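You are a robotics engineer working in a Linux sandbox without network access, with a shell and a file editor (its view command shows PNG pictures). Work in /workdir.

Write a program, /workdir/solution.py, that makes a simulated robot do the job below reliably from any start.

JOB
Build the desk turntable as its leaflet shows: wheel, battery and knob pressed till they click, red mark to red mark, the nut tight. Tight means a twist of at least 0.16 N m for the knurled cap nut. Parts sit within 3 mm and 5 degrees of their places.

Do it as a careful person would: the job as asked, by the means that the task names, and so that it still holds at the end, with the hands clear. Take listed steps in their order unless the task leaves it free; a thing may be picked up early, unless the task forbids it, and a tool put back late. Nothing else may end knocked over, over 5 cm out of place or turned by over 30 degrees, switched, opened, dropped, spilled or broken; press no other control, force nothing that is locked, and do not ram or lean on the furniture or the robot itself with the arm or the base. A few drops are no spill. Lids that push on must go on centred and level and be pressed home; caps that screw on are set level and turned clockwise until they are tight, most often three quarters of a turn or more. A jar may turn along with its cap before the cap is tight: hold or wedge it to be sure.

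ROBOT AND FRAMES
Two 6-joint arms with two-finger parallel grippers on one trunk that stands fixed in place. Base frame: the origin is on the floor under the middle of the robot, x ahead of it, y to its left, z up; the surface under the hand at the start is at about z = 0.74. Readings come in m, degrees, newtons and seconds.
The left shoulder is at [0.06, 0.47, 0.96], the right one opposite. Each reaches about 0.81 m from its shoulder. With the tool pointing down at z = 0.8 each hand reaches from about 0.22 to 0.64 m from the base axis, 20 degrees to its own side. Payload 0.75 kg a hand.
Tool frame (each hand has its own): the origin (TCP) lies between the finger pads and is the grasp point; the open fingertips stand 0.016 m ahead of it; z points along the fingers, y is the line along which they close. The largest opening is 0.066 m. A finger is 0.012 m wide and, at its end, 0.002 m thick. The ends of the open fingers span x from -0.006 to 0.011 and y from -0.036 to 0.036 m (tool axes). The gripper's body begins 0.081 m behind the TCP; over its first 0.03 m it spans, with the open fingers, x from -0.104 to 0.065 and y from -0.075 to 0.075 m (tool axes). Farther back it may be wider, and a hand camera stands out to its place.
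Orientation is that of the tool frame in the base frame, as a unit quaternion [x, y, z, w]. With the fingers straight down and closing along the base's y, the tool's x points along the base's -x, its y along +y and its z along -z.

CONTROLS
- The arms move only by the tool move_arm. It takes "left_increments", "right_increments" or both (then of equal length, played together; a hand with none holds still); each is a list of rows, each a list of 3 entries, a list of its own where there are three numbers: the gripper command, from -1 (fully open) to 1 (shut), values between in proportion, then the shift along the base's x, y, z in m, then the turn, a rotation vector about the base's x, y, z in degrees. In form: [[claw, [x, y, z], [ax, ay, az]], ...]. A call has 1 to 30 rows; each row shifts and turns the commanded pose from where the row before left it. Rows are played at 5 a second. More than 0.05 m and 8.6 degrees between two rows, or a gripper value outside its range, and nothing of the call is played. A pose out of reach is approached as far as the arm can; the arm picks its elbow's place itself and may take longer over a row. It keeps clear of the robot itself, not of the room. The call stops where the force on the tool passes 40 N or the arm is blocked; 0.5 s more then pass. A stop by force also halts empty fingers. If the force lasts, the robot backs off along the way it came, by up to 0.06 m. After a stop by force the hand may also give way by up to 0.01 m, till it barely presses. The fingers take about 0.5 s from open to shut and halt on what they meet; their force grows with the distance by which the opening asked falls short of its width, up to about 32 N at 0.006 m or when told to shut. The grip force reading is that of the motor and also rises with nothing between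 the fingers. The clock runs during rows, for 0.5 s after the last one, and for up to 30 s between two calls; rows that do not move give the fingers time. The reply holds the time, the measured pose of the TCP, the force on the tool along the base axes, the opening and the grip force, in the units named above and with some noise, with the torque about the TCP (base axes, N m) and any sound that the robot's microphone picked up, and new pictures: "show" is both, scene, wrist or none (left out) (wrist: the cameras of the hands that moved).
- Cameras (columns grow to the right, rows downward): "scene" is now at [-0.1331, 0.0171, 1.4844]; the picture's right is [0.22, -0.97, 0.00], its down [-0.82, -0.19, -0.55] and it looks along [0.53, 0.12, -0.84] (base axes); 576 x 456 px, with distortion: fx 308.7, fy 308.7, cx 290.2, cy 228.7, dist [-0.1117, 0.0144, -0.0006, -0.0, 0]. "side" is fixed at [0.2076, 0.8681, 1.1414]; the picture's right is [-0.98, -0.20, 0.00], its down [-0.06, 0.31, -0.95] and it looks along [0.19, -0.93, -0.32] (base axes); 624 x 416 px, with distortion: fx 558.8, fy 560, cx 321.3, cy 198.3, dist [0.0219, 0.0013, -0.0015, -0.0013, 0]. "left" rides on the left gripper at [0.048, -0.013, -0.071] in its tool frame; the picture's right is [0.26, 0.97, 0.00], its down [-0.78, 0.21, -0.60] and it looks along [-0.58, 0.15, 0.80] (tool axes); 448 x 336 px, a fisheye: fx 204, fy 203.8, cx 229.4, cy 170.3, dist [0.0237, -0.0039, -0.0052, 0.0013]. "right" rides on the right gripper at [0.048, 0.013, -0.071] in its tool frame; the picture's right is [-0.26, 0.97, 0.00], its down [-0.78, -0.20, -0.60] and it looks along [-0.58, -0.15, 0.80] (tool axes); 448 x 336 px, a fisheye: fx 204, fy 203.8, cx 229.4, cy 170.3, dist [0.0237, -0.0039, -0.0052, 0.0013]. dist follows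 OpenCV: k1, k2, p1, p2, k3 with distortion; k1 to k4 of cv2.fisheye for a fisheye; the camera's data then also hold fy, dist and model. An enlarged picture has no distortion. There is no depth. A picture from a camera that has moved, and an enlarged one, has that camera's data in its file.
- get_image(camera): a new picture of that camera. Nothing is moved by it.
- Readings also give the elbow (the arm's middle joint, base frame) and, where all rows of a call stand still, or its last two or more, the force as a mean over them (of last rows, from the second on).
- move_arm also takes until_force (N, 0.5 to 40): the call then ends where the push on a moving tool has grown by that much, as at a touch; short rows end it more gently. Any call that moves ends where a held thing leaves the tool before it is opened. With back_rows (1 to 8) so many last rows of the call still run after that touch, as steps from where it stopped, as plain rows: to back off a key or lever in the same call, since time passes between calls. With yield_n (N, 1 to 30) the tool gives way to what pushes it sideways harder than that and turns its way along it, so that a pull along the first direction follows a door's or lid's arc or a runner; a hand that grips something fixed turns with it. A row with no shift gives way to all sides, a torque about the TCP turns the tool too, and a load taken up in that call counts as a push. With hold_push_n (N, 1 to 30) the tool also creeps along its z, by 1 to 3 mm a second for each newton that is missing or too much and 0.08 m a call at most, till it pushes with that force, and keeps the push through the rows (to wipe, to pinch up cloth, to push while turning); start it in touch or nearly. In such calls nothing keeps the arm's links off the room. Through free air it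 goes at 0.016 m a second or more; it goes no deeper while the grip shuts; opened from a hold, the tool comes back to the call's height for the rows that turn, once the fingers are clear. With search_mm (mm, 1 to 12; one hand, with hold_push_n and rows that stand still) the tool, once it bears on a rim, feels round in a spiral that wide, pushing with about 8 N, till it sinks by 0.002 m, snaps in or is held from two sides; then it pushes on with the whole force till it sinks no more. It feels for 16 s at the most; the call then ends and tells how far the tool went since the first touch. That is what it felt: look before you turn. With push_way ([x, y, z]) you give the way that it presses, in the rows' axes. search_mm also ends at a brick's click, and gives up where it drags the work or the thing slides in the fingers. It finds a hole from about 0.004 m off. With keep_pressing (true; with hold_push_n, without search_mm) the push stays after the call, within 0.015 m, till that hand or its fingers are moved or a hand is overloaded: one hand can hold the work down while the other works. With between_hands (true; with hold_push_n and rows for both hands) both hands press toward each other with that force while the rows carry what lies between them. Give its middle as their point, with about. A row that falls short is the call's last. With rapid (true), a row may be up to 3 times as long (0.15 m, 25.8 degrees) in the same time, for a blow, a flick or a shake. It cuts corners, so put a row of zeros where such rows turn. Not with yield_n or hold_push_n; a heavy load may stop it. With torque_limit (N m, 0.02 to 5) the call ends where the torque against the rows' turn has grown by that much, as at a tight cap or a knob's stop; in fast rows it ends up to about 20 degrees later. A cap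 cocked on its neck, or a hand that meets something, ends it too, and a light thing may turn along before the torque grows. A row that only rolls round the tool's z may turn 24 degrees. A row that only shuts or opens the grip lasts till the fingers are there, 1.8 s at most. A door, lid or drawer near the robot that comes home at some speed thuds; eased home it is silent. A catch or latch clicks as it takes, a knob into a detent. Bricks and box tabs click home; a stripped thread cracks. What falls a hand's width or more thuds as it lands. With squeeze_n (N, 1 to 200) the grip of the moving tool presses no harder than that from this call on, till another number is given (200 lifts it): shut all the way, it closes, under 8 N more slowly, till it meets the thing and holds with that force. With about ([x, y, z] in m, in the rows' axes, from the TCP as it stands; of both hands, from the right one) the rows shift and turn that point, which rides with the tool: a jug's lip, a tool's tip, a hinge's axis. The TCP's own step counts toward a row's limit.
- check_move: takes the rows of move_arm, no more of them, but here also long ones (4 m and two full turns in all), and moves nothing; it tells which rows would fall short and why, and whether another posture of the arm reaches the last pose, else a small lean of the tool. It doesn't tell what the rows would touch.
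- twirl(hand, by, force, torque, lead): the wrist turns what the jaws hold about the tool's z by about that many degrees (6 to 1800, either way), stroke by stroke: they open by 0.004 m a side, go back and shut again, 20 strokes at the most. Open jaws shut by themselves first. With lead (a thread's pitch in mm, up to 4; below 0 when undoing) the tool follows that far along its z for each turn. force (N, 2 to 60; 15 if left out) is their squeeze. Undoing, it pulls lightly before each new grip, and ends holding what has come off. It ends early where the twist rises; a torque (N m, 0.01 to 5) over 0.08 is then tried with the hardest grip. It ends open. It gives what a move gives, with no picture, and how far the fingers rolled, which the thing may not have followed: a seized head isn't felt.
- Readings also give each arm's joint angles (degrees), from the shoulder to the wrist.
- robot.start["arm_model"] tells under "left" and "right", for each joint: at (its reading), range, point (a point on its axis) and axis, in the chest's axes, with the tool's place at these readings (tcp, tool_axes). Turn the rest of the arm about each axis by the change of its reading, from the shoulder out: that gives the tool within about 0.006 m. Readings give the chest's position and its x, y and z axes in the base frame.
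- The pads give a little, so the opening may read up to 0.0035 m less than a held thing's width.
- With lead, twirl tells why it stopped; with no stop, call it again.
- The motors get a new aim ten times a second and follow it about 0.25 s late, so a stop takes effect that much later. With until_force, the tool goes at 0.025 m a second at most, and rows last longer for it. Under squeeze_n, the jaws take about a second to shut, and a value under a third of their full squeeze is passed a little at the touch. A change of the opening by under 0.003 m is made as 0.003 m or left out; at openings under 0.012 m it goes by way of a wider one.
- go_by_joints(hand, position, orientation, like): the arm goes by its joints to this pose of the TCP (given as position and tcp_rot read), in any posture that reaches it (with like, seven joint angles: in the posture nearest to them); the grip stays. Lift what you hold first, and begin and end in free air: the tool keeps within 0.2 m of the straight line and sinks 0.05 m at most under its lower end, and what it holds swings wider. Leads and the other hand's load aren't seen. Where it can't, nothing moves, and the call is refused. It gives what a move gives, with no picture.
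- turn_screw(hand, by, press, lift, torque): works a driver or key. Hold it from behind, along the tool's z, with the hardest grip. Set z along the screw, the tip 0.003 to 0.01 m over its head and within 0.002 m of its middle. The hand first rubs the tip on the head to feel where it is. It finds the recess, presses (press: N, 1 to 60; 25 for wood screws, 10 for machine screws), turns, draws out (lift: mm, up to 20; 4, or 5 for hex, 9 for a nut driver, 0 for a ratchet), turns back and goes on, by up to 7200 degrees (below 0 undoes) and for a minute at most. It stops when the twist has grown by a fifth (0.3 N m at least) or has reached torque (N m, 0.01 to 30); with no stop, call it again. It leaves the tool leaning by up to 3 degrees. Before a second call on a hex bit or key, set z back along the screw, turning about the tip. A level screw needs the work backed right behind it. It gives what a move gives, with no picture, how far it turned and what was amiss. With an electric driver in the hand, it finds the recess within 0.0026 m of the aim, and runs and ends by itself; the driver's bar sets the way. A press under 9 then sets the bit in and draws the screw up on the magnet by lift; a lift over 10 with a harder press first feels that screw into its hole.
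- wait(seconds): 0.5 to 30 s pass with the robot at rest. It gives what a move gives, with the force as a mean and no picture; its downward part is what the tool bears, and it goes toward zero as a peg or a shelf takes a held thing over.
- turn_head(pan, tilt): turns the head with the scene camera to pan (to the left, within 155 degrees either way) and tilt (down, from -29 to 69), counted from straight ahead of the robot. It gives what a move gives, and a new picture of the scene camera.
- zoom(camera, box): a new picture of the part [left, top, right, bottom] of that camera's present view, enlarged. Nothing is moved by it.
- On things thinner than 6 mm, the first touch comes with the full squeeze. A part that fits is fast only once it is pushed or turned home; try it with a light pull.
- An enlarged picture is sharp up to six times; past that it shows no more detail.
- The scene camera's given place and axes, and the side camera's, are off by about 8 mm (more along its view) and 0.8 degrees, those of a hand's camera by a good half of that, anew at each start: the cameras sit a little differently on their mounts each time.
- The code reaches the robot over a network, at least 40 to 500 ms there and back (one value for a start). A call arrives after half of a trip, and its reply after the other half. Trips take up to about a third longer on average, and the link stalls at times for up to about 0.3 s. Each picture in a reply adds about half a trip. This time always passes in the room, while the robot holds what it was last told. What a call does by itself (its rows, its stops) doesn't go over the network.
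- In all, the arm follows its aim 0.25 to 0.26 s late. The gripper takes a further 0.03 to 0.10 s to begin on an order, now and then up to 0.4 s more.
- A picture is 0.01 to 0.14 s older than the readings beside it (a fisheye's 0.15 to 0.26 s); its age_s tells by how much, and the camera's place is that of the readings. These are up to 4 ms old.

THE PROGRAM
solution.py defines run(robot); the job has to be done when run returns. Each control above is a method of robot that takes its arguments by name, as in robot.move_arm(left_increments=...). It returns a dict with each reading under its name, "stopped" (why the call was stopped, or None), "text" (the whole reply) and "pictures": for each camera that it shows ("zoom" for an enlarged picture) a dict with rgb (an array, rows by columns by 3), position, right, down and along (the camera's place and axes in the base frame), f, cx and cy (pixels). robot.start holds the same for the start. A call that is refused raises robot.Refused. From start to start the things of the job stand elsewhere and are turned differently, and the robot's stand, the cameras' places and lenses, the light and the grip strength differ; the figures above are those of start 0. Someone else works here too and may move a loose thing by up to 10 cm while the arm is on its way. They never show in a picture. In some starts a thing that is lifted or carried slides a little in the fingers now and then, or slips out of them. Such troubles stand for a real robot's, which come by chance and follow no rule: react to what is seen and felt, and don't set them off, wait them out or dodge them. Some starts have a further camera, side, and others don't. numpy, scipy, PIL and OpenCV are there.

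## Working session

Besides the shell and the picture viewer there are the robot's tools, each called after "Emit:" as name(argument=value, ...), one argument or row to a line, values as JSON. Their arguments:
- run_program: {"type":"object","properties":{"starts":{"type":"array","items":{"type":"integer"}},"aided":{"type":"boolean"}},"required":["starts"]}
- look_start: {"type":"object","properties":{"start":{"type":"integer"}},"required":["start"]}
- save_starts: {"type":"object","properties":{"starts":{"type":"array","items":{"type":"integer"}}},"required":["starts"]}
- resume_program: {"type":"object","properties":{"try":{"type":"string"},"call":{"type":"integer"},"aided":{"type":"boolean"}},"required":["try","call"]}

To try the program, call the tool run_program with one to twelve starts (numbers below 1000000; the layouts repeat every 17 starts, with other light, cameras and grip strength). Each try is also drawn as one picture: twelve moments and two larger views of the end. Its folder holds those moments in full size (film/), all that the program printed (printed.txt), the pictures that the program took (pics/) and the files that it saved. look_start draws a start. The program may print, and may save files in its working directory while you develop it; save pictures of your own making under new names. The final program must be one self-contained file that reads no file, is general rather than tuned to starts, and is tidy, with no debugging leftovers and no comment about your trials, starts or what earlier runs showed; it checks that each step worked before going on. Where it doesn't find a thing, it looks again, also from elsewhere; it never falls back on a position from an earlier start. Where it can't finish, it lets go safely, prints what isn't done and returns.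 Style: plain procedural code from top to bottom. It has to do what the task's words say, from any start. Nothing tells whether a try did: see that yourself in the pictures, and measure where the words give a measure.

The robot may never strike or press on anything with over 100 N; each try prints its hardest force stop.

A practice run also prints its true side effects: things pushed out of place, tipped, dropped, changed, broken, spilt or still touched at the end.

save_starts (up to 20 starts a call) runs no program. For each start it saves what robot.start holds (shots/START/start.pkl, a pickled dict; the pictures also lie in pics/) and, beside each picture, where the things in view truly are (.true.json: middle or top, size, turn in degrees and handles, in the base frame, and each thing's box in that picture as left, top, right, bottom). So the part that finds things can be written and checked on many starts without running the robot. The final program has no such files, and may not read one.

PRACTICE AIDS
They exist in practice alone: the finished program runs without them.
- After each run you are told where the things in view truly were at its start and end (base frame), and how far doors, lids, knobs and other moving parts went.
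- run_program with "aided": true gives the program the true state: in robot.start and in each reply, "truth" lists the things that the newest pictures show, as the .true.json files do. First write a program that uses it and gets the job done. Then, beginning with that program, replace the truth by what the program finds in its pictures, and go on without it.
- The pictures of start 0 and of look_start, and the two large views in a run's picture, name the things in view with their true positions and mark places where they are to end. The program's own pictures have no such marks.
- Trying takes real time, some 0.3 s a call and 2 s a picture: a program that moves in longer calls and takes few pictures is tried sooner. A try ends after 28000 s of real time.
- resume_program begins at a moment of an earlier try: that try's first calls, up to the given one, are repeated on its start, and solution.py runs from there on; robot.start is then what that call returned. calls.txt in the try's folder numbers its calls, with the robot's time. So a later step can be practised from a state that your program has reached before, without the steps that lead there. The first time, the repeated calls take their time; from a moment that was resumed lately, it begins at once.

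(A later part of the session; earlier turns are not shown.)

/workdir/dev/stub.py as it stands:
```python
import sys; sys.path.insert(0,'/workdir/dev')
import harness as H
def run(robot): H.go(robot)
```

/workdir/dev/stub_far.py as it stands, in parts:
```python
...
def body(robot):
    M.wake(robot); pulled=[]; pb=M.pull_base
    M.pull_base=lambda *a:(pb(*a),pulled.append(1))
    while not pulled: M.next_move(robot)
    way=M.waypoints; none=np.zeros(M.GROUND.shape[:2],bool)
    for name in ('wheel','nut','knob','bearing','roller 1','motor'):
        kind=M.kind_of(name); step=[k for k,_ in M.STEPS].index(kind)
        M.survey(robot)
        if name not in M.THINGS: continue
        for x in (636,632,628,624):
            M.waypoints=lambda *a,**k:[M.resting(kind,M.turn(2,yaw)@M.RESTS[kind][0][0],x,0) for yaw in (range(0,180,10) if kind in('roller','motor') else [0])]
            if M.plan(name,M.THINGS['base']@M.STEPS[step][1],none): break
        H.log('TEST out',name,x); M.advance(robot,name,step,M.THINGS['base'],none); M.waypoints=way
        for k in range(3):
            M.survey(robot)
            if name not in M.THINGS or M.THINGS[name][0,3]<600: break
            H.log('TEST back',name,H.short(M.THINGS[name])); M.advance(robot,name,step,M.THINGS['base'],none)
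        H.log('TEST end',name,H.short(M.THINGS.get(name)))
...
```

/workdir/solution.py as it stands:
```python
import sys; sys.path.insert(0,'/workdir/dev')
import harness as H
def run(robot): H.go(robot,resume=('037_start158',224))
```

```bash
cd /workdir && cat src/5_finding.py
```

```text
# ---------------------------------------------------------------- finding things

CELL = 2.0
PALE = ('roller', 'nut')
GAZES = [(0, 50), (6, 46), (-6, 54)]
GROUND = np.dstack(np.meshgrid(np.arange(140, 800, CELL), np.arange(-520, 520, CELL), [TABLE], indexing='ij'))


def overview(robot):
    """The whole work place in one view, made of two enlarged pictures."""
    view, other = [look(robot, 'scene', [400, y, TABLE], 245) for y in (215, -215)]
    height, width = view['image'].shape[:2]
    scale = view['f'] / other['f']
    corner = view['centre'] - scale * other['centre']
    image = cv2.warpAffine(other['image'], np.c_[scale * np.eye(2), corner], (int(corner[0] + scale * width), height),
                           flags=cv2.INTER_CUBIC, borderMode=cv2.BORDER_REPLICATE)
    seam = np.s_[:, width - 8:width - 3]
    gain = float(np.median((view['image'][seam] + 1) / (image[seam] + 1)))
    image *= max(gain, 1)
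    image[:, :width - 3] = view['image'][:, :width - 3] / min(gain, 1)
    view['image'] = image
    view['mat'] = mat_colour(view, GROUND[60:240, 130:390])
    return view


def log_colours(rgb):
    logs = np.log(np.maximum(rgb, 0) + 8)
    return np.stack([logs[..., 0] - logs[..., 1], logs[..., 2] - logs[..., 1], logs.mean(-1)], -1)


def mat_colour(view, points):
    """The usual colour at these points of the table; its hue is taken from pixels that are not overexposed."""
    points = points.reshape(-1, 3)[::7]
    points = points[in_picture(view, project(view, points))]
    points = points[~hidden(points, view['camera'][:3, 3], view['blinds'], 5)]
    if len(points) < 10:
        return np.zeros(3)
    rgb = sample(view, project(view, points)[None])[0]
    colours = log_colours(rgb)
    off = norm(colours[:, :2] - np.median(colours[:, :2], 0), axis=1)
    usual = off <= max(0.06, np.percentile(off, 20))
    unclipped = usual & (rgb.max(1) <= max(246, np.percentile(rgb[usual].max(1), 10)))
    return np.r_[np.median(colours[unclipped, :2], 0), np.median(colours[usual, 2])]


def tones(view, rgb):
    """Colours of the view against that of its mat, and whether all channels, or any, are overexposed."""
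    if 'mat' not in view:
        view['mat'] = mat_colour(view, GROUND[WORLD['bare'] > 0])
    return np.concatenate([log_colours(rgb) - view['mat'], np.stack([rgb.min(-1), rgb.max(-1)], -1) > 240], -1)


def likeness(kind, colours):
    tone, spread = TONES[kind]
    match = np.exp(-(((colours[..., :3] - tone) / spread) ** 2).sum(-1) / 2)
    return np.maximum(match, colours[..., 3] * (kind in PALE)).astype('f4')


def is_mat(colours):
    red, blue, brightness, _, clipped = np.moveaxis(colours, -1, 0)
    glare = np.clip(brightness, 0, 0.06) + 0.04 * clipped
    return (np.abs(red) < 0.05) & (np.abs(blue + glare) < 0.05 + glare) & (brightness > -0.6)


def silhouette(shape, X, view):
    """The pixels that the shape covers in the view."""
    mask = np.zeros(view['image'].shape[:2], 'u1')
    cv2.fillConvexPoly(mask, cv2.convexHull(project(view, apply(X, shape['edges'][:, 0])).round().astype('i4')), 1)
    return mask


def chart_table(view):
    """Maps the bare mat, the work area that it spans up to the line of tape, and the leaflet at its back."""
    pixels = project(view, GROUND)
    colours = tones(view, sample(view, pixels))
    bare = cv2.morphologyEx((is_mat(colours) & in_picture(view, pixels)).astype('u1'), cv2.MORPH_OPEN, np.ones((3, 3)))
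    tape = cv2.HoughLines((1 - bare) & np.roll(bare, 9, 1) & np.roll(bare, -9, 1), 1, np.radians(0.5), 80)
    for distance, slant in [] if tape is None else tape[0]:
        rows, columns = np.indices(bare.shape)
        bare[np.abs(columns * np.cos(slant) + rows * np.sin(slant) - distance) < 2] = 0
    labels = cv2.connectedComponents(bare, connectivity=4)[1]
    middle = labels[60:240, 180:340]
    cells = np.argwhere(labels == np.bincount(middle[middle > 0]).argmax())
    area = cv2.fillConvexPoly(np.zeros_like(bare), cv2.convexHull(cells[:, ::-1].astype('i4')), 1)
    paper = (likeness('roller', colours) > 0.1) & (GROUND[..., 0] > 560) & (cv2.dilate(area, np.ones((121, 1))) > 0)
    paper = cv2.morphologyEx(paper.astype('u1'), cv2.MORPH_OPEN, np.ones((1, 5)))
    paper = cv2.morphologyEx(paper, cv2.MORPH_CLOSE, np.ones((1, 5)))
    count, labels, stats, _ = cv2.connectedComponentsWithStats(paper)
    cells = np.argwhere(np.isin(labels, [k for k in range(1, count) if stats[k, cv2.CC_STAT_WIDTH] * CELL > 120]))
    WORLD.update(leaflet=[], area=area, around=cv2.dilate(area, np.ones((1, 101))))
    if len(cells):
        hull = cv2.convexHull(cells[:, ::-1].astype('i4'))[:, 0]
        foot = GROUND[hull[:, 1], hull[:, 0]]
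        WORLD['leaflet'] = solid(np.r_[foot, foot + [120, 0, 250]])['solids']
        for scope in ('area', 'around'):
            cv2.fillConvexPoly(WORLD[scope], hull, 0)
    WORLD['bare'] = bare & area
    WORLD['colours'] = cv2.GaussianBlur(tones(view, sample(view, project(view, GROUND + 20 * UP)))[..., :3], (0, 0), 1)


def kind_of(name):
    return name.split()[0]


def middle_of(kind, X):
    return apply(X, MIDDLES[kind])


def corners(kind, X):
    return apply(X, SHAPES[kind]['edges'][:, 0])


def resting(kind, rest, x, y, floor=TABLE):
    """The pose of a thing that lies in that way with its middle over x, y."""
    R = rest @ shift(-MIDDLES[kind])
    return shift([x, y, floor - corners(kind, R)[:, 2].min()]) @ R


def floor_under(point):
    """The height of the table, the base's plate or the holder's at this point."""
    for kind, half, height in (('base', (125, 75), 14), ('holder', (30, 90), 12)):
        if kind in THINGS and (np.abs(apply(inv(THINGS[kind]), point)[:2]) < half).all():
            return TABLE + height
    return TABLE


def fitted_shapes():
    return [moved(SHAPES[STEPS[step][0]], THINGS['base'] @ STEPS[step][1])
            for step in WORLD['done'] if 'base' in THINGS]


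def shape_of(kind):
    """A thing's shape; the base's has the parts that are fitted to it."""
    if kind != 'base':
        return SHAPES[kind]
    return join(SHAPES['base'], *[moved(SHAPES[STEPS[step][0]], STEPS[step][1]) for step in WORLD['done']])


def attitudes(kind, view, askew):
    """The turns in which a thing may lie, in groups: one for each way of resting and, if askew, one for leaning.
    Each group comes with how much it is doubted and how far the thing may tilt from it.
    The head's camera can't tell a round thing that is upside down from one that is upright."""
    rests = [(rest, period) for rest, period in RESTS[kind] if rest is not UPSIDE_DOWN or view['source'] != 'scene']
    pace = 5 if SIZES[kind] > 60 else 15
    groups = [([turn(2, yaw) @ rest for yaw in np.arange(0, period or 1, pace)], 0.03 * rank, 1)
              for rank, (rest, period) in enumerate(rests)]
    if askew:
        rolls = np.arange(0, {'motor': 90, 'battery': 180, 'guard': 360}.get(kind, 1), 22.5)
        tilts = range(10, 80 if kind == 'platter' else 180, 20)
        groups.append(([turn(2, yaw) @ turn(1, tilt) @ turn(2, spin)
                        for yaw, tilt, spin in product(range(0, 360, 20), tilts, rolls)], 0.1, 10))
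    return groups


def recognise(kind, view, point, radius, blinds=(), askew=False):
    """The pose of the thing that best fits the view within radius of the point, and how well it fits.
    The head's camera is too far off to tell heights, so what it sees is put on its floor."""
    shape, eye = shape_of(kind), view['camera'][:3, 3]
    shrink = int(np.clip(SIZES[kind] * view['f'] / norm(point - eye) / 12, 1, 5))
    reaches = 3 * shrink + 2, 2 * shrink + 1, 3
    floors = {TABLE} if SIZES[kind] > 90 else {TABLE, floor_under(point + unit(eye - point) * 10), floor_under(point)}
    trials = []
    for rests, rarity, tilt in attitudes(kind, view, askew):
        found = []
        for rest, floor in product(rests, floors):
            height = middle_of(kind, resting(kind, rest, 0, 0, floor))[2]
            x, y, _ = point + (eye - point) * (height - point[2]) / (eye - point)[2]
            match, X = slide(shape, resting(kind, rest, x, y, floor), view, radius, blinds, shrink)
            doubt = rarity + 0.1 * (len(floors) > 1 and floor != floor_under(middle_of(kind, X)))
            found.append((match - doubt, doubt, floor, X))
        for _, doubt, floor, X in sorted(found, key=lambda trial: -trial[0])[:4 if tilt == 1 else 16]:
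            freedom = 6, 6, min(tilt, 6), tilt, tilt, 10
            X, quality = fit(shape, X, [view], freedom, blinds, reaches, spacing=min(shrink + 1, 4))
            ray, gap = middle_of(kind, X) - eye, corners(kind, X)[:, 2].min() - floor
            if view['source'] == 'scene' and (tilt == 1 or gap < 0):
                X = shift(-ray * gap / ray[2]) @ X
            trials.append((X, quality - doubt))
    return best_of(trials)


def colour_match(kind, X, view):
    """How well the thing's colour fills its place in the view and ends there, from 0 to 1.
    Beside the mat, the table may be as pale as the thing."""
    patch = silhouette(SHAPES[kind], X, view)
    if not patch.any():
        return 0.0
    reach = 2 * int(np.sqrt(patch.sum()) / 12) + 5
    ring = cv2.dilate(patch, np.ones((reach, reach))) - cv2.dilate(patch, np.ones((3, 3)))
    on_plate = SIZES[kind] < 90 and floor_under(middle_of(kind, X)) > TABLE
    within, around = [np.mean(likeness(kind, colours) > np.maximum(0.15, on_plate * likeness('base', colours)))
                      for colours in (tones(view, view['image'][mask > 0]) for mask in (patch, ring))]
    on_mat = kind not in PALE or WORLD['area'][cell_of(middle_of(kind, X) + [0, 20, 0])]
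    return min(within / (0.2 if kind in ('motor', 'base') else 0.55), 1) * (1 - around * (1 if on_mat else 0.3))


def candidates(kind, view, scope, plates):
    """The places in the scope that have most of the thing's colour, other things left out but for the plates named."""
    taken = [moved(SHAPES[kind_of(name)], X) for name, X in THINGS.items() if name not in plates]
    free = np.ones(view['image'].shape[:2], 'u1')
    for shape in taken + fitted_shapes():
        free &= 1 - silhouette(shape, np.eye(4), view)
    height = np.clip(MIDDLES[kind][2], 12, 14 if SIZES[kind] > 60 else 35)
    pixels = project(view, GROUND + height * UP)
    free = cv2.remap(cv2.erode(free, np.ones((5, 5))), *pixels.astype('f4').transpose(2, 0, 1), cv2.INTER_NEAREST)
    score = likeness(kind, tones(view, sample(view, pixels))) * free * in_picture(view, pixels) * scope
    score = cv2.GaussianBlur(score, (0, 0), SIZES[kind] / CELL / 3)
    peaks = np.argwhere((score >= cv2.dilate(score, np.ones((9, 9)))) & (score > 0.04))
    peaks = peaks[np.argsort(-score[tuple(peaks.T)])[:2 if SIZES[kind] > 40 else 6]]
    return [GROUND[i, j] + height * UP for i, j in peaks]


def read_label(X, view, expected):
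    """Turns the battery's pose so that its red mark is where the view shows it, or else hidden and as expected."""
    spots = np.array([[[x, y, 30] for x in (-5, 0, 5) for y in (17, 19, 21)]])
    trials = []
    for flip in (np.eye(4), turn(2, 180), turn(1, 180), turn(0, 180)):
        Y = X @ shift(MIDDLES['battery']) @ flip @ shift(-MIDDLES['battery'])
        points = apply(Y, spots)
        facing = unit(view['camera'][:3, 3] - points[0, 4]) @ Y[:3, 2]
        rgb = sample(view, project(view, points))[0]
        red = np.mean(rgb[:, 0] > 1.15 * rgb[:, 1:].max(1) + 5)
        agreement = 0.01 * (2 * Y[:3, 2] @ expected[:3, 2] + Y[:3, 1] @ expected[:3, 1])
        trials.append((Y, 1 + red if red > 0.3 and facing > 0 else agreement - max(facing - 0.35, 0)))
    return best_of(trials)[0]


def read_skirt(X, view):
    """Turns the guard's pose round if the view shows its colour where the skirt would then be, rather than now."""
    eye, votes = view['camera'][:3, 3], []
    poses = X, X @ turn(2, 180)
    for Y, other in (poses, poses[::-1]):
        points = apply(Y, [[16.3, y, z] for y in range(-31, 32, 2) for z in range(1, 41, 2)])
        telling = (in_picture(view, project(view, points))
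                   & ~hidden(points, eye, view['blinds'] + obstacles('guard'), 1)
                   & ~hidden(points + 100 * unit(points - eye), eye, moved(SHAPES['guard'], other)['solids'], 1))
        yellow = tones(view, sample(view, project(view, points)[None]))[0, telling, 1] < -0.5
        votes.append(np.sum(2 * yellow - 1))
    return poses[int(votes[1] > votes[0])]


def read_shaft(X, view):
    """Turns the motor's pose so that its shaft is where the view shows it, or else out of sight."""
    trials = []
    for Y in (X, X @ shift(30 * UP) @ UPSIDE_DOWN):
        body = moved(block(28, 28, 0, 29.4), Y)['solids']
        shows = len(outline(SHAFT, Y, view, body, 2)[0]) > 8
        trials.append((Y, fit(SHAFT, Y, [view], [1] * 6, body, (4, 3), spacing=2)[1] if shows else 0.25))
    return best_of(trials)[0]


def right_way_round(kind, X, view, expected):
    """Tells apart the poses that give the battery, or a motor that has tipped over, much the same outline."""
    if kind == 'battery':
        return read_label(X, view, expected)
    return read_shaft(X, view) if kind == 'motor' and X[2, 2] < 0.8 else X


def cell_of(points):
    """The row and the column of GROUND under each point."""
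    cells = np.round((points[..., :2] - GROUND[0, 0, :2]) / CELL).astype(int)
    return tuple(np.moveaxis(np.clip(cells, 0, np.array(GROUND.shape[:2]) - 1), -1, 0))


def widened(cells, margin):
    """A map of the table in which everything is wider by a margin."""
    size = 2 * int(margin / CELL) + 1
    return cv2.dilate(cells, cv2.getStructuringElement(cv2.MORPH_ELLIPSE, (size, size)))


def plausible(kind, X, but=None):
    """Whether the thing could lie there without being in the room of another."""
    others = obstacles(but)
    middles = np.array([body[2] for body in others]).reshape(-1, 3)
    return (not inside(middles, moved(SHAPES[kind], X)['solids'], -4).any()
            and inside(corners(kind, X), others, -4).mean() < 0.1)


def changes(name):
    """The cells where a thing was last seen lying, and those that have changed since."""
    colours, place = WORLD['last seen'][name]
    changed = (norm((WORLD['colours'] - colours) / [0.08, 0.08, 0.2], axis=2) > 1).astype('u1')
    changed = cv2.morphologyEx(changed, cv2.MORPH_OPEN, np.ones((3, 3)))
    return WORLD['around'] & (widened(changed, 16) | (norm((GROUND - place)[..., :2], axis=2) < 30))


def may_lean(name):
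    """Whether the thing may have slipped from a hand or been moved by someone else, and so lie askew."""
    return name in WORLD['picked'] | WORLD['strayed'] and name != 'base'


def search(robot, name, view, scope):
    """Looks for a thing on the mat and on the plates, and closely at the likeliest places.
    A place where a hand has looked for it in vain comes last."""
    kind, askew = kind_of(name), may_lean(name)
    plates, trials = ('base', 'holder') if askew else ('holder',), []
    for point in np.unique(candidates(kind, view, scope, ()) + candidates(kind, view, scope, plates), axis=0):
        X, quality = recognise(kind, view, point, 0.6 * SIZES[kind], (), askew)
        score = quality * colour_match(kind, X, view)
        if score > 0.2 and scope[cell_of(middle_of(kind, X))] and plausible(kind, X):
            trials.append((score - sum(norm(X[:3, 3] - place) < 15 for place in WORLD['in vain'].get(kind, [])), X))
    for _, X in sorted(trials, key=lambda trial: -trial[0]):
        middle = middle_of(kind, X)
        close = look(robot, view['source'], middle, max(SIZES[kind], 100))
        X, quality = recognise(kind, close, middle, 8, obstacles(), askew)
        rivals = [recognise(other, close, middle, 8, obstacles())[1]
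                  for other in PALE if kind in PALE and other != kind]
        if quality * colour_match(kind, X, close) > 0.35 and plausible(kind, X) and quality > max(rivals, default=0):
            THINGS[name] = read_skirt(X, close) if kind == 'guard' else right_way_round(kind, X, close, X)
            return


def obstacles(but=None):
    """The solids of all things but the one named, the fitted parts among them."""
    lying = [moved(SHAPES[kind_of(name)], X) for name, X in THINGS.items() if name != but]
    return join(*lying, *fitted_shapes())['solids']


def still_there(name, view):
    kind, X = kind_of(name), THINGS[name]
    Y, quality = fit(shape_of(kind), X, [view], (4, 4, 0.5, 0.5, 0.5, 3), obstacles(but=name), (5, 3), spacing=3)
    moved_by = norm(corners(kind, Y) - corners(kind, X), axis=1).max()
    return quality > 0.55 and moved_by < 5 and colour_match(kind, Y, view) > 0.4


def missing():
    """The things that are neither known to lie somewhere, nor in a hand, nor fitted."""
    known = [*THINGS, *WORLD['done'].values(), *[arm['part'] for arm in ARMS.values()]]
    return [name for name in NAMES if name not in known]


def survey(robot):
    """Parks the arms and brings the places of the things up to date.
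    A thing that shows nowhere may be hidden, so it keeps its place until a hand has looked there.
    After that, or once it has been picked up, it is sought wherever the table has changed."""
    for hand in SIDE:
        park(robot, hand)
    view = overview(robot)
    chart_table(view)
    doubtful = {name: THINGS[name] for name in THINGS if not still_there(name, view)}
    for name in doubtful:
        del THINGS[name]
    for name in missing():
        if name not in WORLD['picked']:
            search(robot, name, view, cv2.erode(WORLD['area'] | np.roll(WORLD['area'], -15, 1), np.ones((5, 5))))
        if name not in THINGS and name in WORLD['last seen'] and (name in WORLD['picked'] or name not in doubtful):
            WORLD['strayed'].add(name)
            search(robot, name, view, changes(name))
        if name in doubtful and name not in THINGS and plausible(kind_of(name), doubtful[name]):
            THINGS[name] = doubtful[name]
    for name, X in THINGS.items():
        if X is not doubtful.get(name):
            WORLD['last seen'][name] = WORLD['colours'], middle_of(kind_of(name), X)


def shift_gaze(robot):
    """Turns the head to its next way of looking at the table."""
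    pan, tilt = GAZES[WORLD['gazes'] % len(GAZES)]
    WORLD['gazes'] += 1
    WORLD['lens'] = robot.turn_head(pan=pan, tilt=tilt)['pictures']['scene']


def pointing(azimuth, tilt=0):
    """The tool pointing down, leaning out by tilt toward the azimuth, its camera looking that way."""
    return turn(2, azimuth) @ turn(1, 180 - tilt)


def lean(hand, point):
    """The tilt with which the hand easily reaches the point."""
    return np.clip((norm((point - shoulder(hand))[:2]) - 510) / 3, 0, 40)


def viewpoint(hand, point, swing, tilt, distance):
    """The tool pose whose camera looks at the point from that far."""
    T = pointing(heading(point - shoulder(hand)) + swing, tilt)
    return shift(point - apply(T @ ARMS[hand]['eye'], [0, 0, distance])) @ T


def look_around(robot, kinds):
    """Passes the hands' cameras over the table, and beyond the work area, until things of these kinds are found."""
    for hand, side in SIDE.items():
        for x, y in ((340, 230), (340, 20), (560, 20), (560, 230)):
            if any(kind_of(name) in kinds for name in missing()):
                point = np.array([x, side * y, TABLE])
                travel(robot, hand, viewpoint(hand, point, 0, lean(hand, point) / 3, 300))
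                view = look(robot, hand, point, 190)
                for name in missing():
                    search(robot, name, view, WORLD['around'])
        park(robot, hand)
```

```bash
cd /workdir && cat t50.py; for s in 5015 5019 6007; do grep -h "^$s" v/s1.txt v/s2.txt | cut -c1-700; done; python3 t50.py 5015 5019 6007
```

```text
"""explain dead ends"""
import t48; from t48 import *
np.set_printoptions(precision=0,suppress=True,linewidth=200)
ims=[]
for s in sys.argv[1:]:
    for d,x in zip((ARMS,THINGS,WORLD),pickle.load(open(f'dead/{s}.pkl','rb'))): d.clear(); d.update(x)
    kind,seat=STEPS[M.steps_due()[0]]; n=[k for k in THINGS if kind_of(k)==kind][0]; X=THINGS[n]; seat=THINGS['base']@seat
    h=reliefs(n); txt=f"{s} {n} {sh(X)} z{X[2,3]:.0f} base {sh(THINGS['base'])} take {options(kind,X,h)[0].min():.1f} put {options(kind,seat,h,True)[0].min():.1f} bare-take {options(kind,X,[0*x+TABLE for x in h])[0].min():.1f} spots {len(free_spots(n,h,None))} free without"
    for o in list(THINGS):
        if o in (n,): continue
        Y=THINGS.pop(o)
        if M.plan(n,seat): txt+=f' {o}{sh(Y)}'
        THINGS[o]=Y
    L=WORLD['leaflet']; WORLD['leaflet']=[]
    if M.plan(n,seat): txt+=' leaflet'
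    WORLD['leaflet']=L; print(txt)
    g=np.clip(255-(h[0]-TABLE)*3-40*(WORLD['area']==0)-25*(h[0]>TABLE),0,255).astype('u1'); im=np.dstack([g]*3); im[relief(moved(SHAPES[kind],X)['solids'])>TABLE]=(0,0,255)
    im=np.ascontiguousarray(im[20:300,50:490][::-1,::-1]); cv2.putText(im,s,(5,270),0,0.5,(255,0,0)); ims.append(im)
ims+=[0*ims[0]]*(-len(ims)%3); cv2.imwrite('v/a.png',np.vstack([np.hstack(ims[i:i+3]) for i in range(0,len(ims),3)]))
5015 124 FAIL 13 8s aside guard (290,116 up1.0 y-33) 5|aside battery (430,-308 up1.0 y-88) 8|aside wheel (276,-269 up1.0 y-1) 4|pull (414,-112 up1.0 y-73)|fit roller 3 0.3|MOVED roller 2 (366,32 up0.7 y139)|fit roller 2 3.1|fit roller 1 4.4|fit motor 0.1|fit bearing 1.3|fit wheel 0.1|fit platter 0.1|DROP nut (345,-41 up1.0 y-54)|examine nut|examine nut|examine nut
5019 129 FAIL 8 9s MOVED guard (289,-24 up1.0 y-33)|aside guard (340,-290 up1.0 y-60) 3|aside battery (461,-267 up0.0 y125) 9|aside bearing (373,179 up1.0 y1) 3|pull (364,-73 up1.0 y-67)|fit roller 2 0.0|fit roller 1 1.2|fit roller 3 1.7|examine motor|examine motor|examine motor
6007 132 FAIL 8 149s aside guard (440,-295 up1.0 y-61) 3|aside wheel (340,-275 up1.0 y-0) 5|aside motor (431,150 up1.0 y-1) 6|aside nut (297,-247 up1.0 y-1) 3|pull (362,-82 up1.0 y-89)|fit roller 3 0.1|fit roller 1 1.2|MOVED roller 2 (693,122 up0.0 y44)|examine roller 2|examine roller 2|examine roller 2
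5015 nut (345,-41 up1.0 y-54) z754 base (414,-112 up1.0 y-73) take inf put 0.0 bare-take 0.0 spots 6 free without base(414,-112 up1.0 y-73)
5019 motor (656,-7 up1.0 y-135) z740 base (364,-73 up1.0 y-67) take inf put 0.0 bare-take inf spots 6 free without
6007 roller 2 (693,122 up0.0 y44) z752 base (362,-82 up1.0 y-89) take inf put 0.0 bare-take 5.8 spots 6 free without holder(579,164 up1.0 y-91)
```

```bash
cd /workdir && sed -i 's/for x in (636,632,628,624)/for x in (632,628,624,620)/' dev/stub_far.py && cp dev/stub_far.py solution.py
```

```text
(no output)
```

Emit:
run_program(
  starts=[159,163,164],
  aided=true,
)

```text
start 159: the program ran to its end; ended at 626 s after 365 calls; force stops 0; side effects: none; picture: runs/040_start159/film.png
truly, at the start (base frame, m): turntable base middle [0.537, 0.007, 0.781], turned -89.0 degrees; roller middle [0.456, 0.242, 0.751], turned 17.0 degrees; roller middle [0.382, 0.248, 0.752], turned 151.0 degrees; roller middle [0.302, 0.188, 0.752], turned -103.0 degrees; brass bearing middle [0.413, -0.01, 0.754], turned -4.0 degrees; stepper motor middle [0.361, -0.223, 0.76], turned 15.0 degrees; dotted platter middle [0.532, -0.262, 0.755], turned -38.0 degrees; wheel guard middle [0.345, -0.112, 0.768], turned 85.0 degrees; drive wheel middle [0.401, 0.122, 0.747], turned 141.0 degrees; knurled cap nut middle [0.339, 0.018, 0.748], turned -88.0 degrees; battery pack middle [0.368, -0.319, 0.751], turned 42.0 degrees; speed knob middle [0.424, 0.041, 0.75], turned -110.0 degrees; green plug middle [0.405, -0.429, 0.745], turned 0.0 degrees; white plug middle [0.346, -0.429, 0.746], turned 0.0 degrees; green plug middle [0.451, -0.429, 0.745], turned 0.0 degrees; white plug middle [0.3, -0.429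, 0.746], turned 0.0 degrees
truly, at the end (base frame, m): turntable base middle [0.374, 0.0, 0.781], turned -56.0 degrees; roller middle [0.456, 0.242, 0.751], turned 17.0 degrees; roller middle [0.382, 0.248, 0.752], turned 151.0 degrees; roller middle [0.353, 0.193, 0.752], turned -119.0 degrees; brass bearing middle [0.415, 0.185, 0.754], turned -118.0 degrees; stepper motor middle [0.4, -0.203, 0.76], turned -179.0 degrees; dotted platter middle [0.532, -0.262, 0.755], turned -38.0 degrees; wheel guard middle [0.299, -0.267, 0.768], turned 30.0 degrees; drive wheel middle [0.516, 0.032, 0.747], turned 167.0 degrees; knurled cap nut middle [0.477, 0.095, 0.748], turned 3.0 degrees; battery pack middle [0.368, -0.319, 0.751], turned 42.0 degrees; speed knob middle [0.328, -0.16, 0.75], turned 11.0 degrees; white plug middle [0.3, -0.429, 0.746], turned 0.0 degrees; white lead middle [0.323, -0.543, 0.743]; white plug middle [0.346, -0.429, 0.746], turned 0.0 degrees; green plug middle [0.405, -0.429, 0.745], turned 0.0 degrees
done 0 cpu 39 calls 365 t 625.1 real 484

start 163: the program ran to its end; ended at 677 s after 373 calls; force stops 0; side effects: none; picture: runs/040_start163/film.png
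truly, at the start (base frame, m): turntable base middle [0.556, -0.02, 0.781], turned -88.0 degrees; roller middle [0.369, 0.202, 0.752], turned 79.0 degrees; roller middle [0.431, 0.194, 0.752], turned 90.0 degrees; roller middle [0.346, 0.063, 0.752], turned 177.0 degrees; brass bearing middle [0.28, 0.19, 0.754], turned -93.0 degrees; stepper motor middle [0.535, 0.241, 0.76], turned -61.0 degrees; dotted platter middle [0.54, -0.269, 0.755], turned -141.0 degrees; wheel guard middle [0.353, -0.173, 0.768], turned 54.0 degrees; drive wheel middle [0.399, 0.128, 0.747], turned 134.0 degrees; knurled cap nut middle [0.411, -0.014, 0.748], turned -10.0 degrees; battery pack middle [0.394, -0.256, 0.751], turned -164.0 degrees; speed knob middle [0.444, -0.094, 0.75], turned 74.0 degrees; roller holder middle [0.535, 0.175, 0.756], turned -90.0 degrees; white plug middle [0.346, -0.429, 0.746], turned 0.0 degrees; white plug middle [0.3, -0.429, 0.746], turned 0.0 degrees; green plug middle [0.405, -0.429, 0.745], turned 0.0 degrees
truly, at the end (base frame, m): turntable base middle [0.35, -0.085, 0.781], turned -82.0 degrees; roller middle [0.369, 0.202, 0.752], turned 79.0 degrees; roller middle [0.431, 0.194, 0.752], turned 90.0 degrees; roller middle [0.334, 0.146, 0.752], turned 119.0 degrees; brass bearing middle [0.399, 0.102, 0.754], turned -100.0 degrees; stepper motor middle [0.482, 0.002, 0.76], turned -30.0 degrees; dotted platter middle [0.54, -0.269, 0.755], turned -141.0 degrees; wheel guard middle [0.323, -0.291, 0.768], turned -60.0 degrees; drive wheel middle [0.497, -0.151, 0.747], turned 107.0 degrees; knurled cap nut middle [0.483, -0.081, 0.748], turned -91.0 degrees; battery pack middle [0.394, -0.256, 0.751], turned -164.0 degrees; speed knob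 middle [0.572, -0.15, 0.75], turned -121.0 degrees; white plug middle [0.3, -0.429, 0.746], turned 0.0 degrees; white plug middle [0.346, -0.429, 0.746], turned 0.0 degrees; white lead middle [0.323, -0.543, 0.743]; green plug middle [0.405, -0.429, 0.745], turned 0.0 degrees
done 0 cpu 52 calls 373 t 676.0 real 516

start 164: the program ran to its end; ended at 668 s after 335 calls; force stops 0; side effects: none; picture: runs/040_start164/film.png
truly, at the start (base frame, m): turntable base middle [0.56, -0.001, 0.781], turned -83.0 degrees; roller middle [0.66, 0.229, 0.751], turned 49.0 degrees; roller middle [0.317, 0.052, 0.752], turned 121.0 degrees; roller middle [0.331, 0.254, 0.752], turned 121.0 degrees; brass bearing middle [0.371, 0.198, 0.754], turned -178.0 degrees; stepper motor middle [0.392, -0.026, 0.76], turned 177.0 degrees; dotted platter middle [0.556, -0.26, 0.755], turned -98.0 degrees; wheel guard middle [0.416, -0.32, 0.768], turned -51.0 degrees; drive wheel middle [0.35, 0.15, 0.747], turned -5.0 degrees; knurled cap nut middle [0.439, 0.015, 0.748], turned -173.0 degrees; battery pack middle [0.302, -0.339, 0.751], turned -138.0 degrees; speed knob middle [0.385, -0.223, 0.75], turned -57.0 degrees; roller holder middle [0.531, 0.195, 0.756], turned -98.0 degrees
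truly, at the end (base frame, m): turntable base middle [0.384, -0.002, 0.781], turned -53.0 degrees; roller middle [0.348, -0.287, 0.752], turned -121.0 degrees; roller middle [0.306, 0.196, 0.752], turned 119.0 degrees; roller middle [0.331, 0.254, 0.752], turned 121.0 degrees; brass bearing middle [0.395, -0.24, 0.754], turned -163.0 degrees; stepper motor middle [0.448, -0.187, 0.76], turned 120.0 degrees; dotted platter middle [0.556, -0.26, 0.755], turned -98.0 degrees; wheel guard middle [0.416, -0.32, 0.768], turned -51.0 degrees; drive wheel middle [0.349, -0.167, 0.747], turned -47.0 degrees; knurled cap nut middle [0.321, -0.228, 0.748], turned 148.0 degrees; battery pack middle [0.302, -0.339, 0.751], turned -138.0 degrees; speed knob middle [0.303, -0.096, 0.75], turned 150.0 degrees; white lead middle [0.323, -0.544, 0.743]; white plug middle [0.3, -0.429, 0.746], turned 0.0 degrees; white plug middle [0.346, -0.429, 0.746], turned 0.0 degrees; green plug middle [0.405, -0.429, 0.745], turned 0.0 degrees
done 0 cpu 45 calls 335 t 667.4 real 497
```

```bash
cd /workdir && for s in 159 163 164; do echo == $s; grep -E 'TEST|= pick' runs/040_start$s/log.txt | sed -E 's/^\[[^]]*\] *//; s/put=<[^>]*>//; s/place=<[^>]*>//; s/pose=<[^>]*>//' | awk '/TEST out/{p=1} p' | grep -A1 -E 'TEST back' | grep -v '^--' | paste - - | cut -c1-190; done
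```

```text
== 159
TEST back wheel <632.0,0.0,740.0 t0.0 y67>	= pick  -> {hand=left width=30 pick=<620.4,7.9,758.7 t48.1 y143>   cost=37.58 }  
TEST back nut <632.0,0.0,740.0 t0.0 y118>	= pick  -> {hand=left width=28 pick=<617.3,11.8,758.4 t48.2 y134>   cost=36.63 }  
TEST back knob <632.0,0.0,740.0 t0.0 y-136>	= pick  -> {hand=right width=22 pick=<619.1,-8.2,760.4 t48.6 y-137>   cost=35.87 }  
TEST back bearing <632.0,0.0,740.0 t0.0 y142>	= pick  -> {hand=left width=26 pick=<621.7,8.5,763.9 t48.9 y142>   cost=34.70 }  
TEST back roller 1 <632.0,0.0,752.0 t90.0 y-130>	= pick  -> {hand=left width=24 pick=<622.9,12.0,759.3 t49.0 y140>   cost=35.41 }  
TEST back motor <632.0,0.0,740.0 t0.0 y-100>	= pick  -> {hand=right width=5 pick=<623.0,-8.9,782.5 t52.5 y58>   cost=25.48 }  
== 163
TEST back wheel <628.0,0.0,740.0 t0.0 y-47>	= pick  -> {hand=right width=30 pick=<620.2,-11.7,759.6 t48.0 y-137>   cost=36.68 }  
TEST back nut <622.1,0.1,740.1 t0.4 y2>	= pick  -> {hand=left width=28 pick=<616.8,6.0,759.4 t52.0 y152>   cost=13.42 }  
TEST back knob <622.2,1.8,740.0 t0.2 y-4>	= pick  -> {hand=right width=22 pick=<616.5,-8.3,760.4 t49.0 y-139>   cost=34.72 }  
TEST back bearing <632.0,0.0,740.0 t0.0 y-66>	= pick  -> {hand=right width=26 pick=<623.6,-8.8,764.7 t49.1 y-140>   cost=35.39 }  
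TEST back roller 1 <632.0,0.0,752.0 t90.0 y-70>	= pick  -> {hand=left width=25.40 pick=<620.3,9.8,761.4 t48.9 y140>   cost=36.15 }  
TEST back motor <632.0,0.0,740.0 t0.0 y80>	= pick  -> {hand=right width=5 pick=<625.9,-7.5,785.4 t52.9 y-145>   cost=25.61 }  
== 164
TEST back wheel <632.0,0.0,740.0 t0.0 y56>	= pick  -> {hand=right width=30 pick=<620.0,-6.2,758.8 t47.8 y-139>   cost=36.69 }  
TEST back nut <632.0,0.0,740.0 t0.0 y87>	= pick  -> {hand=right width=28 pick=<616.6,-6.8,758.6 t48.2 y-139>   cost=37.46 }  
TEST back knob <632.0,0.0,740.0 t0.0 y112>	= pick  -> {hand=right width=22 pick=<618.5,-7.9,759.9 t48.8 y-144>   cost=35.30 }  
TEST back bearing <632.0,0.0,740.0 t0.0 y106>	= pick  -> {hand=right width=26 pick=<624.5,-2.5,762.9 t52.6 y-135>   cost=13.71 }  
TEST back roller 1 <628.0,0.0,752.0 t90.0 y30>	= pick  -> {hand=right width=25.40 pick=<618.2,-2.7,759.4 t52.5 y-150>   cost=13.73 }  
TEST back motor <632.0,0.0,740.0 t0.0 y20>	= pick  -> {hand=right width=5 pick=<625.6,-4.6,784.9 t53.0 y-137>   cost=24.06 }  
```

```bash
cd /workdir && cp dev/main.py dev/main041.py && cp dev/stub.py solution.py
```

```text
(no output)
```

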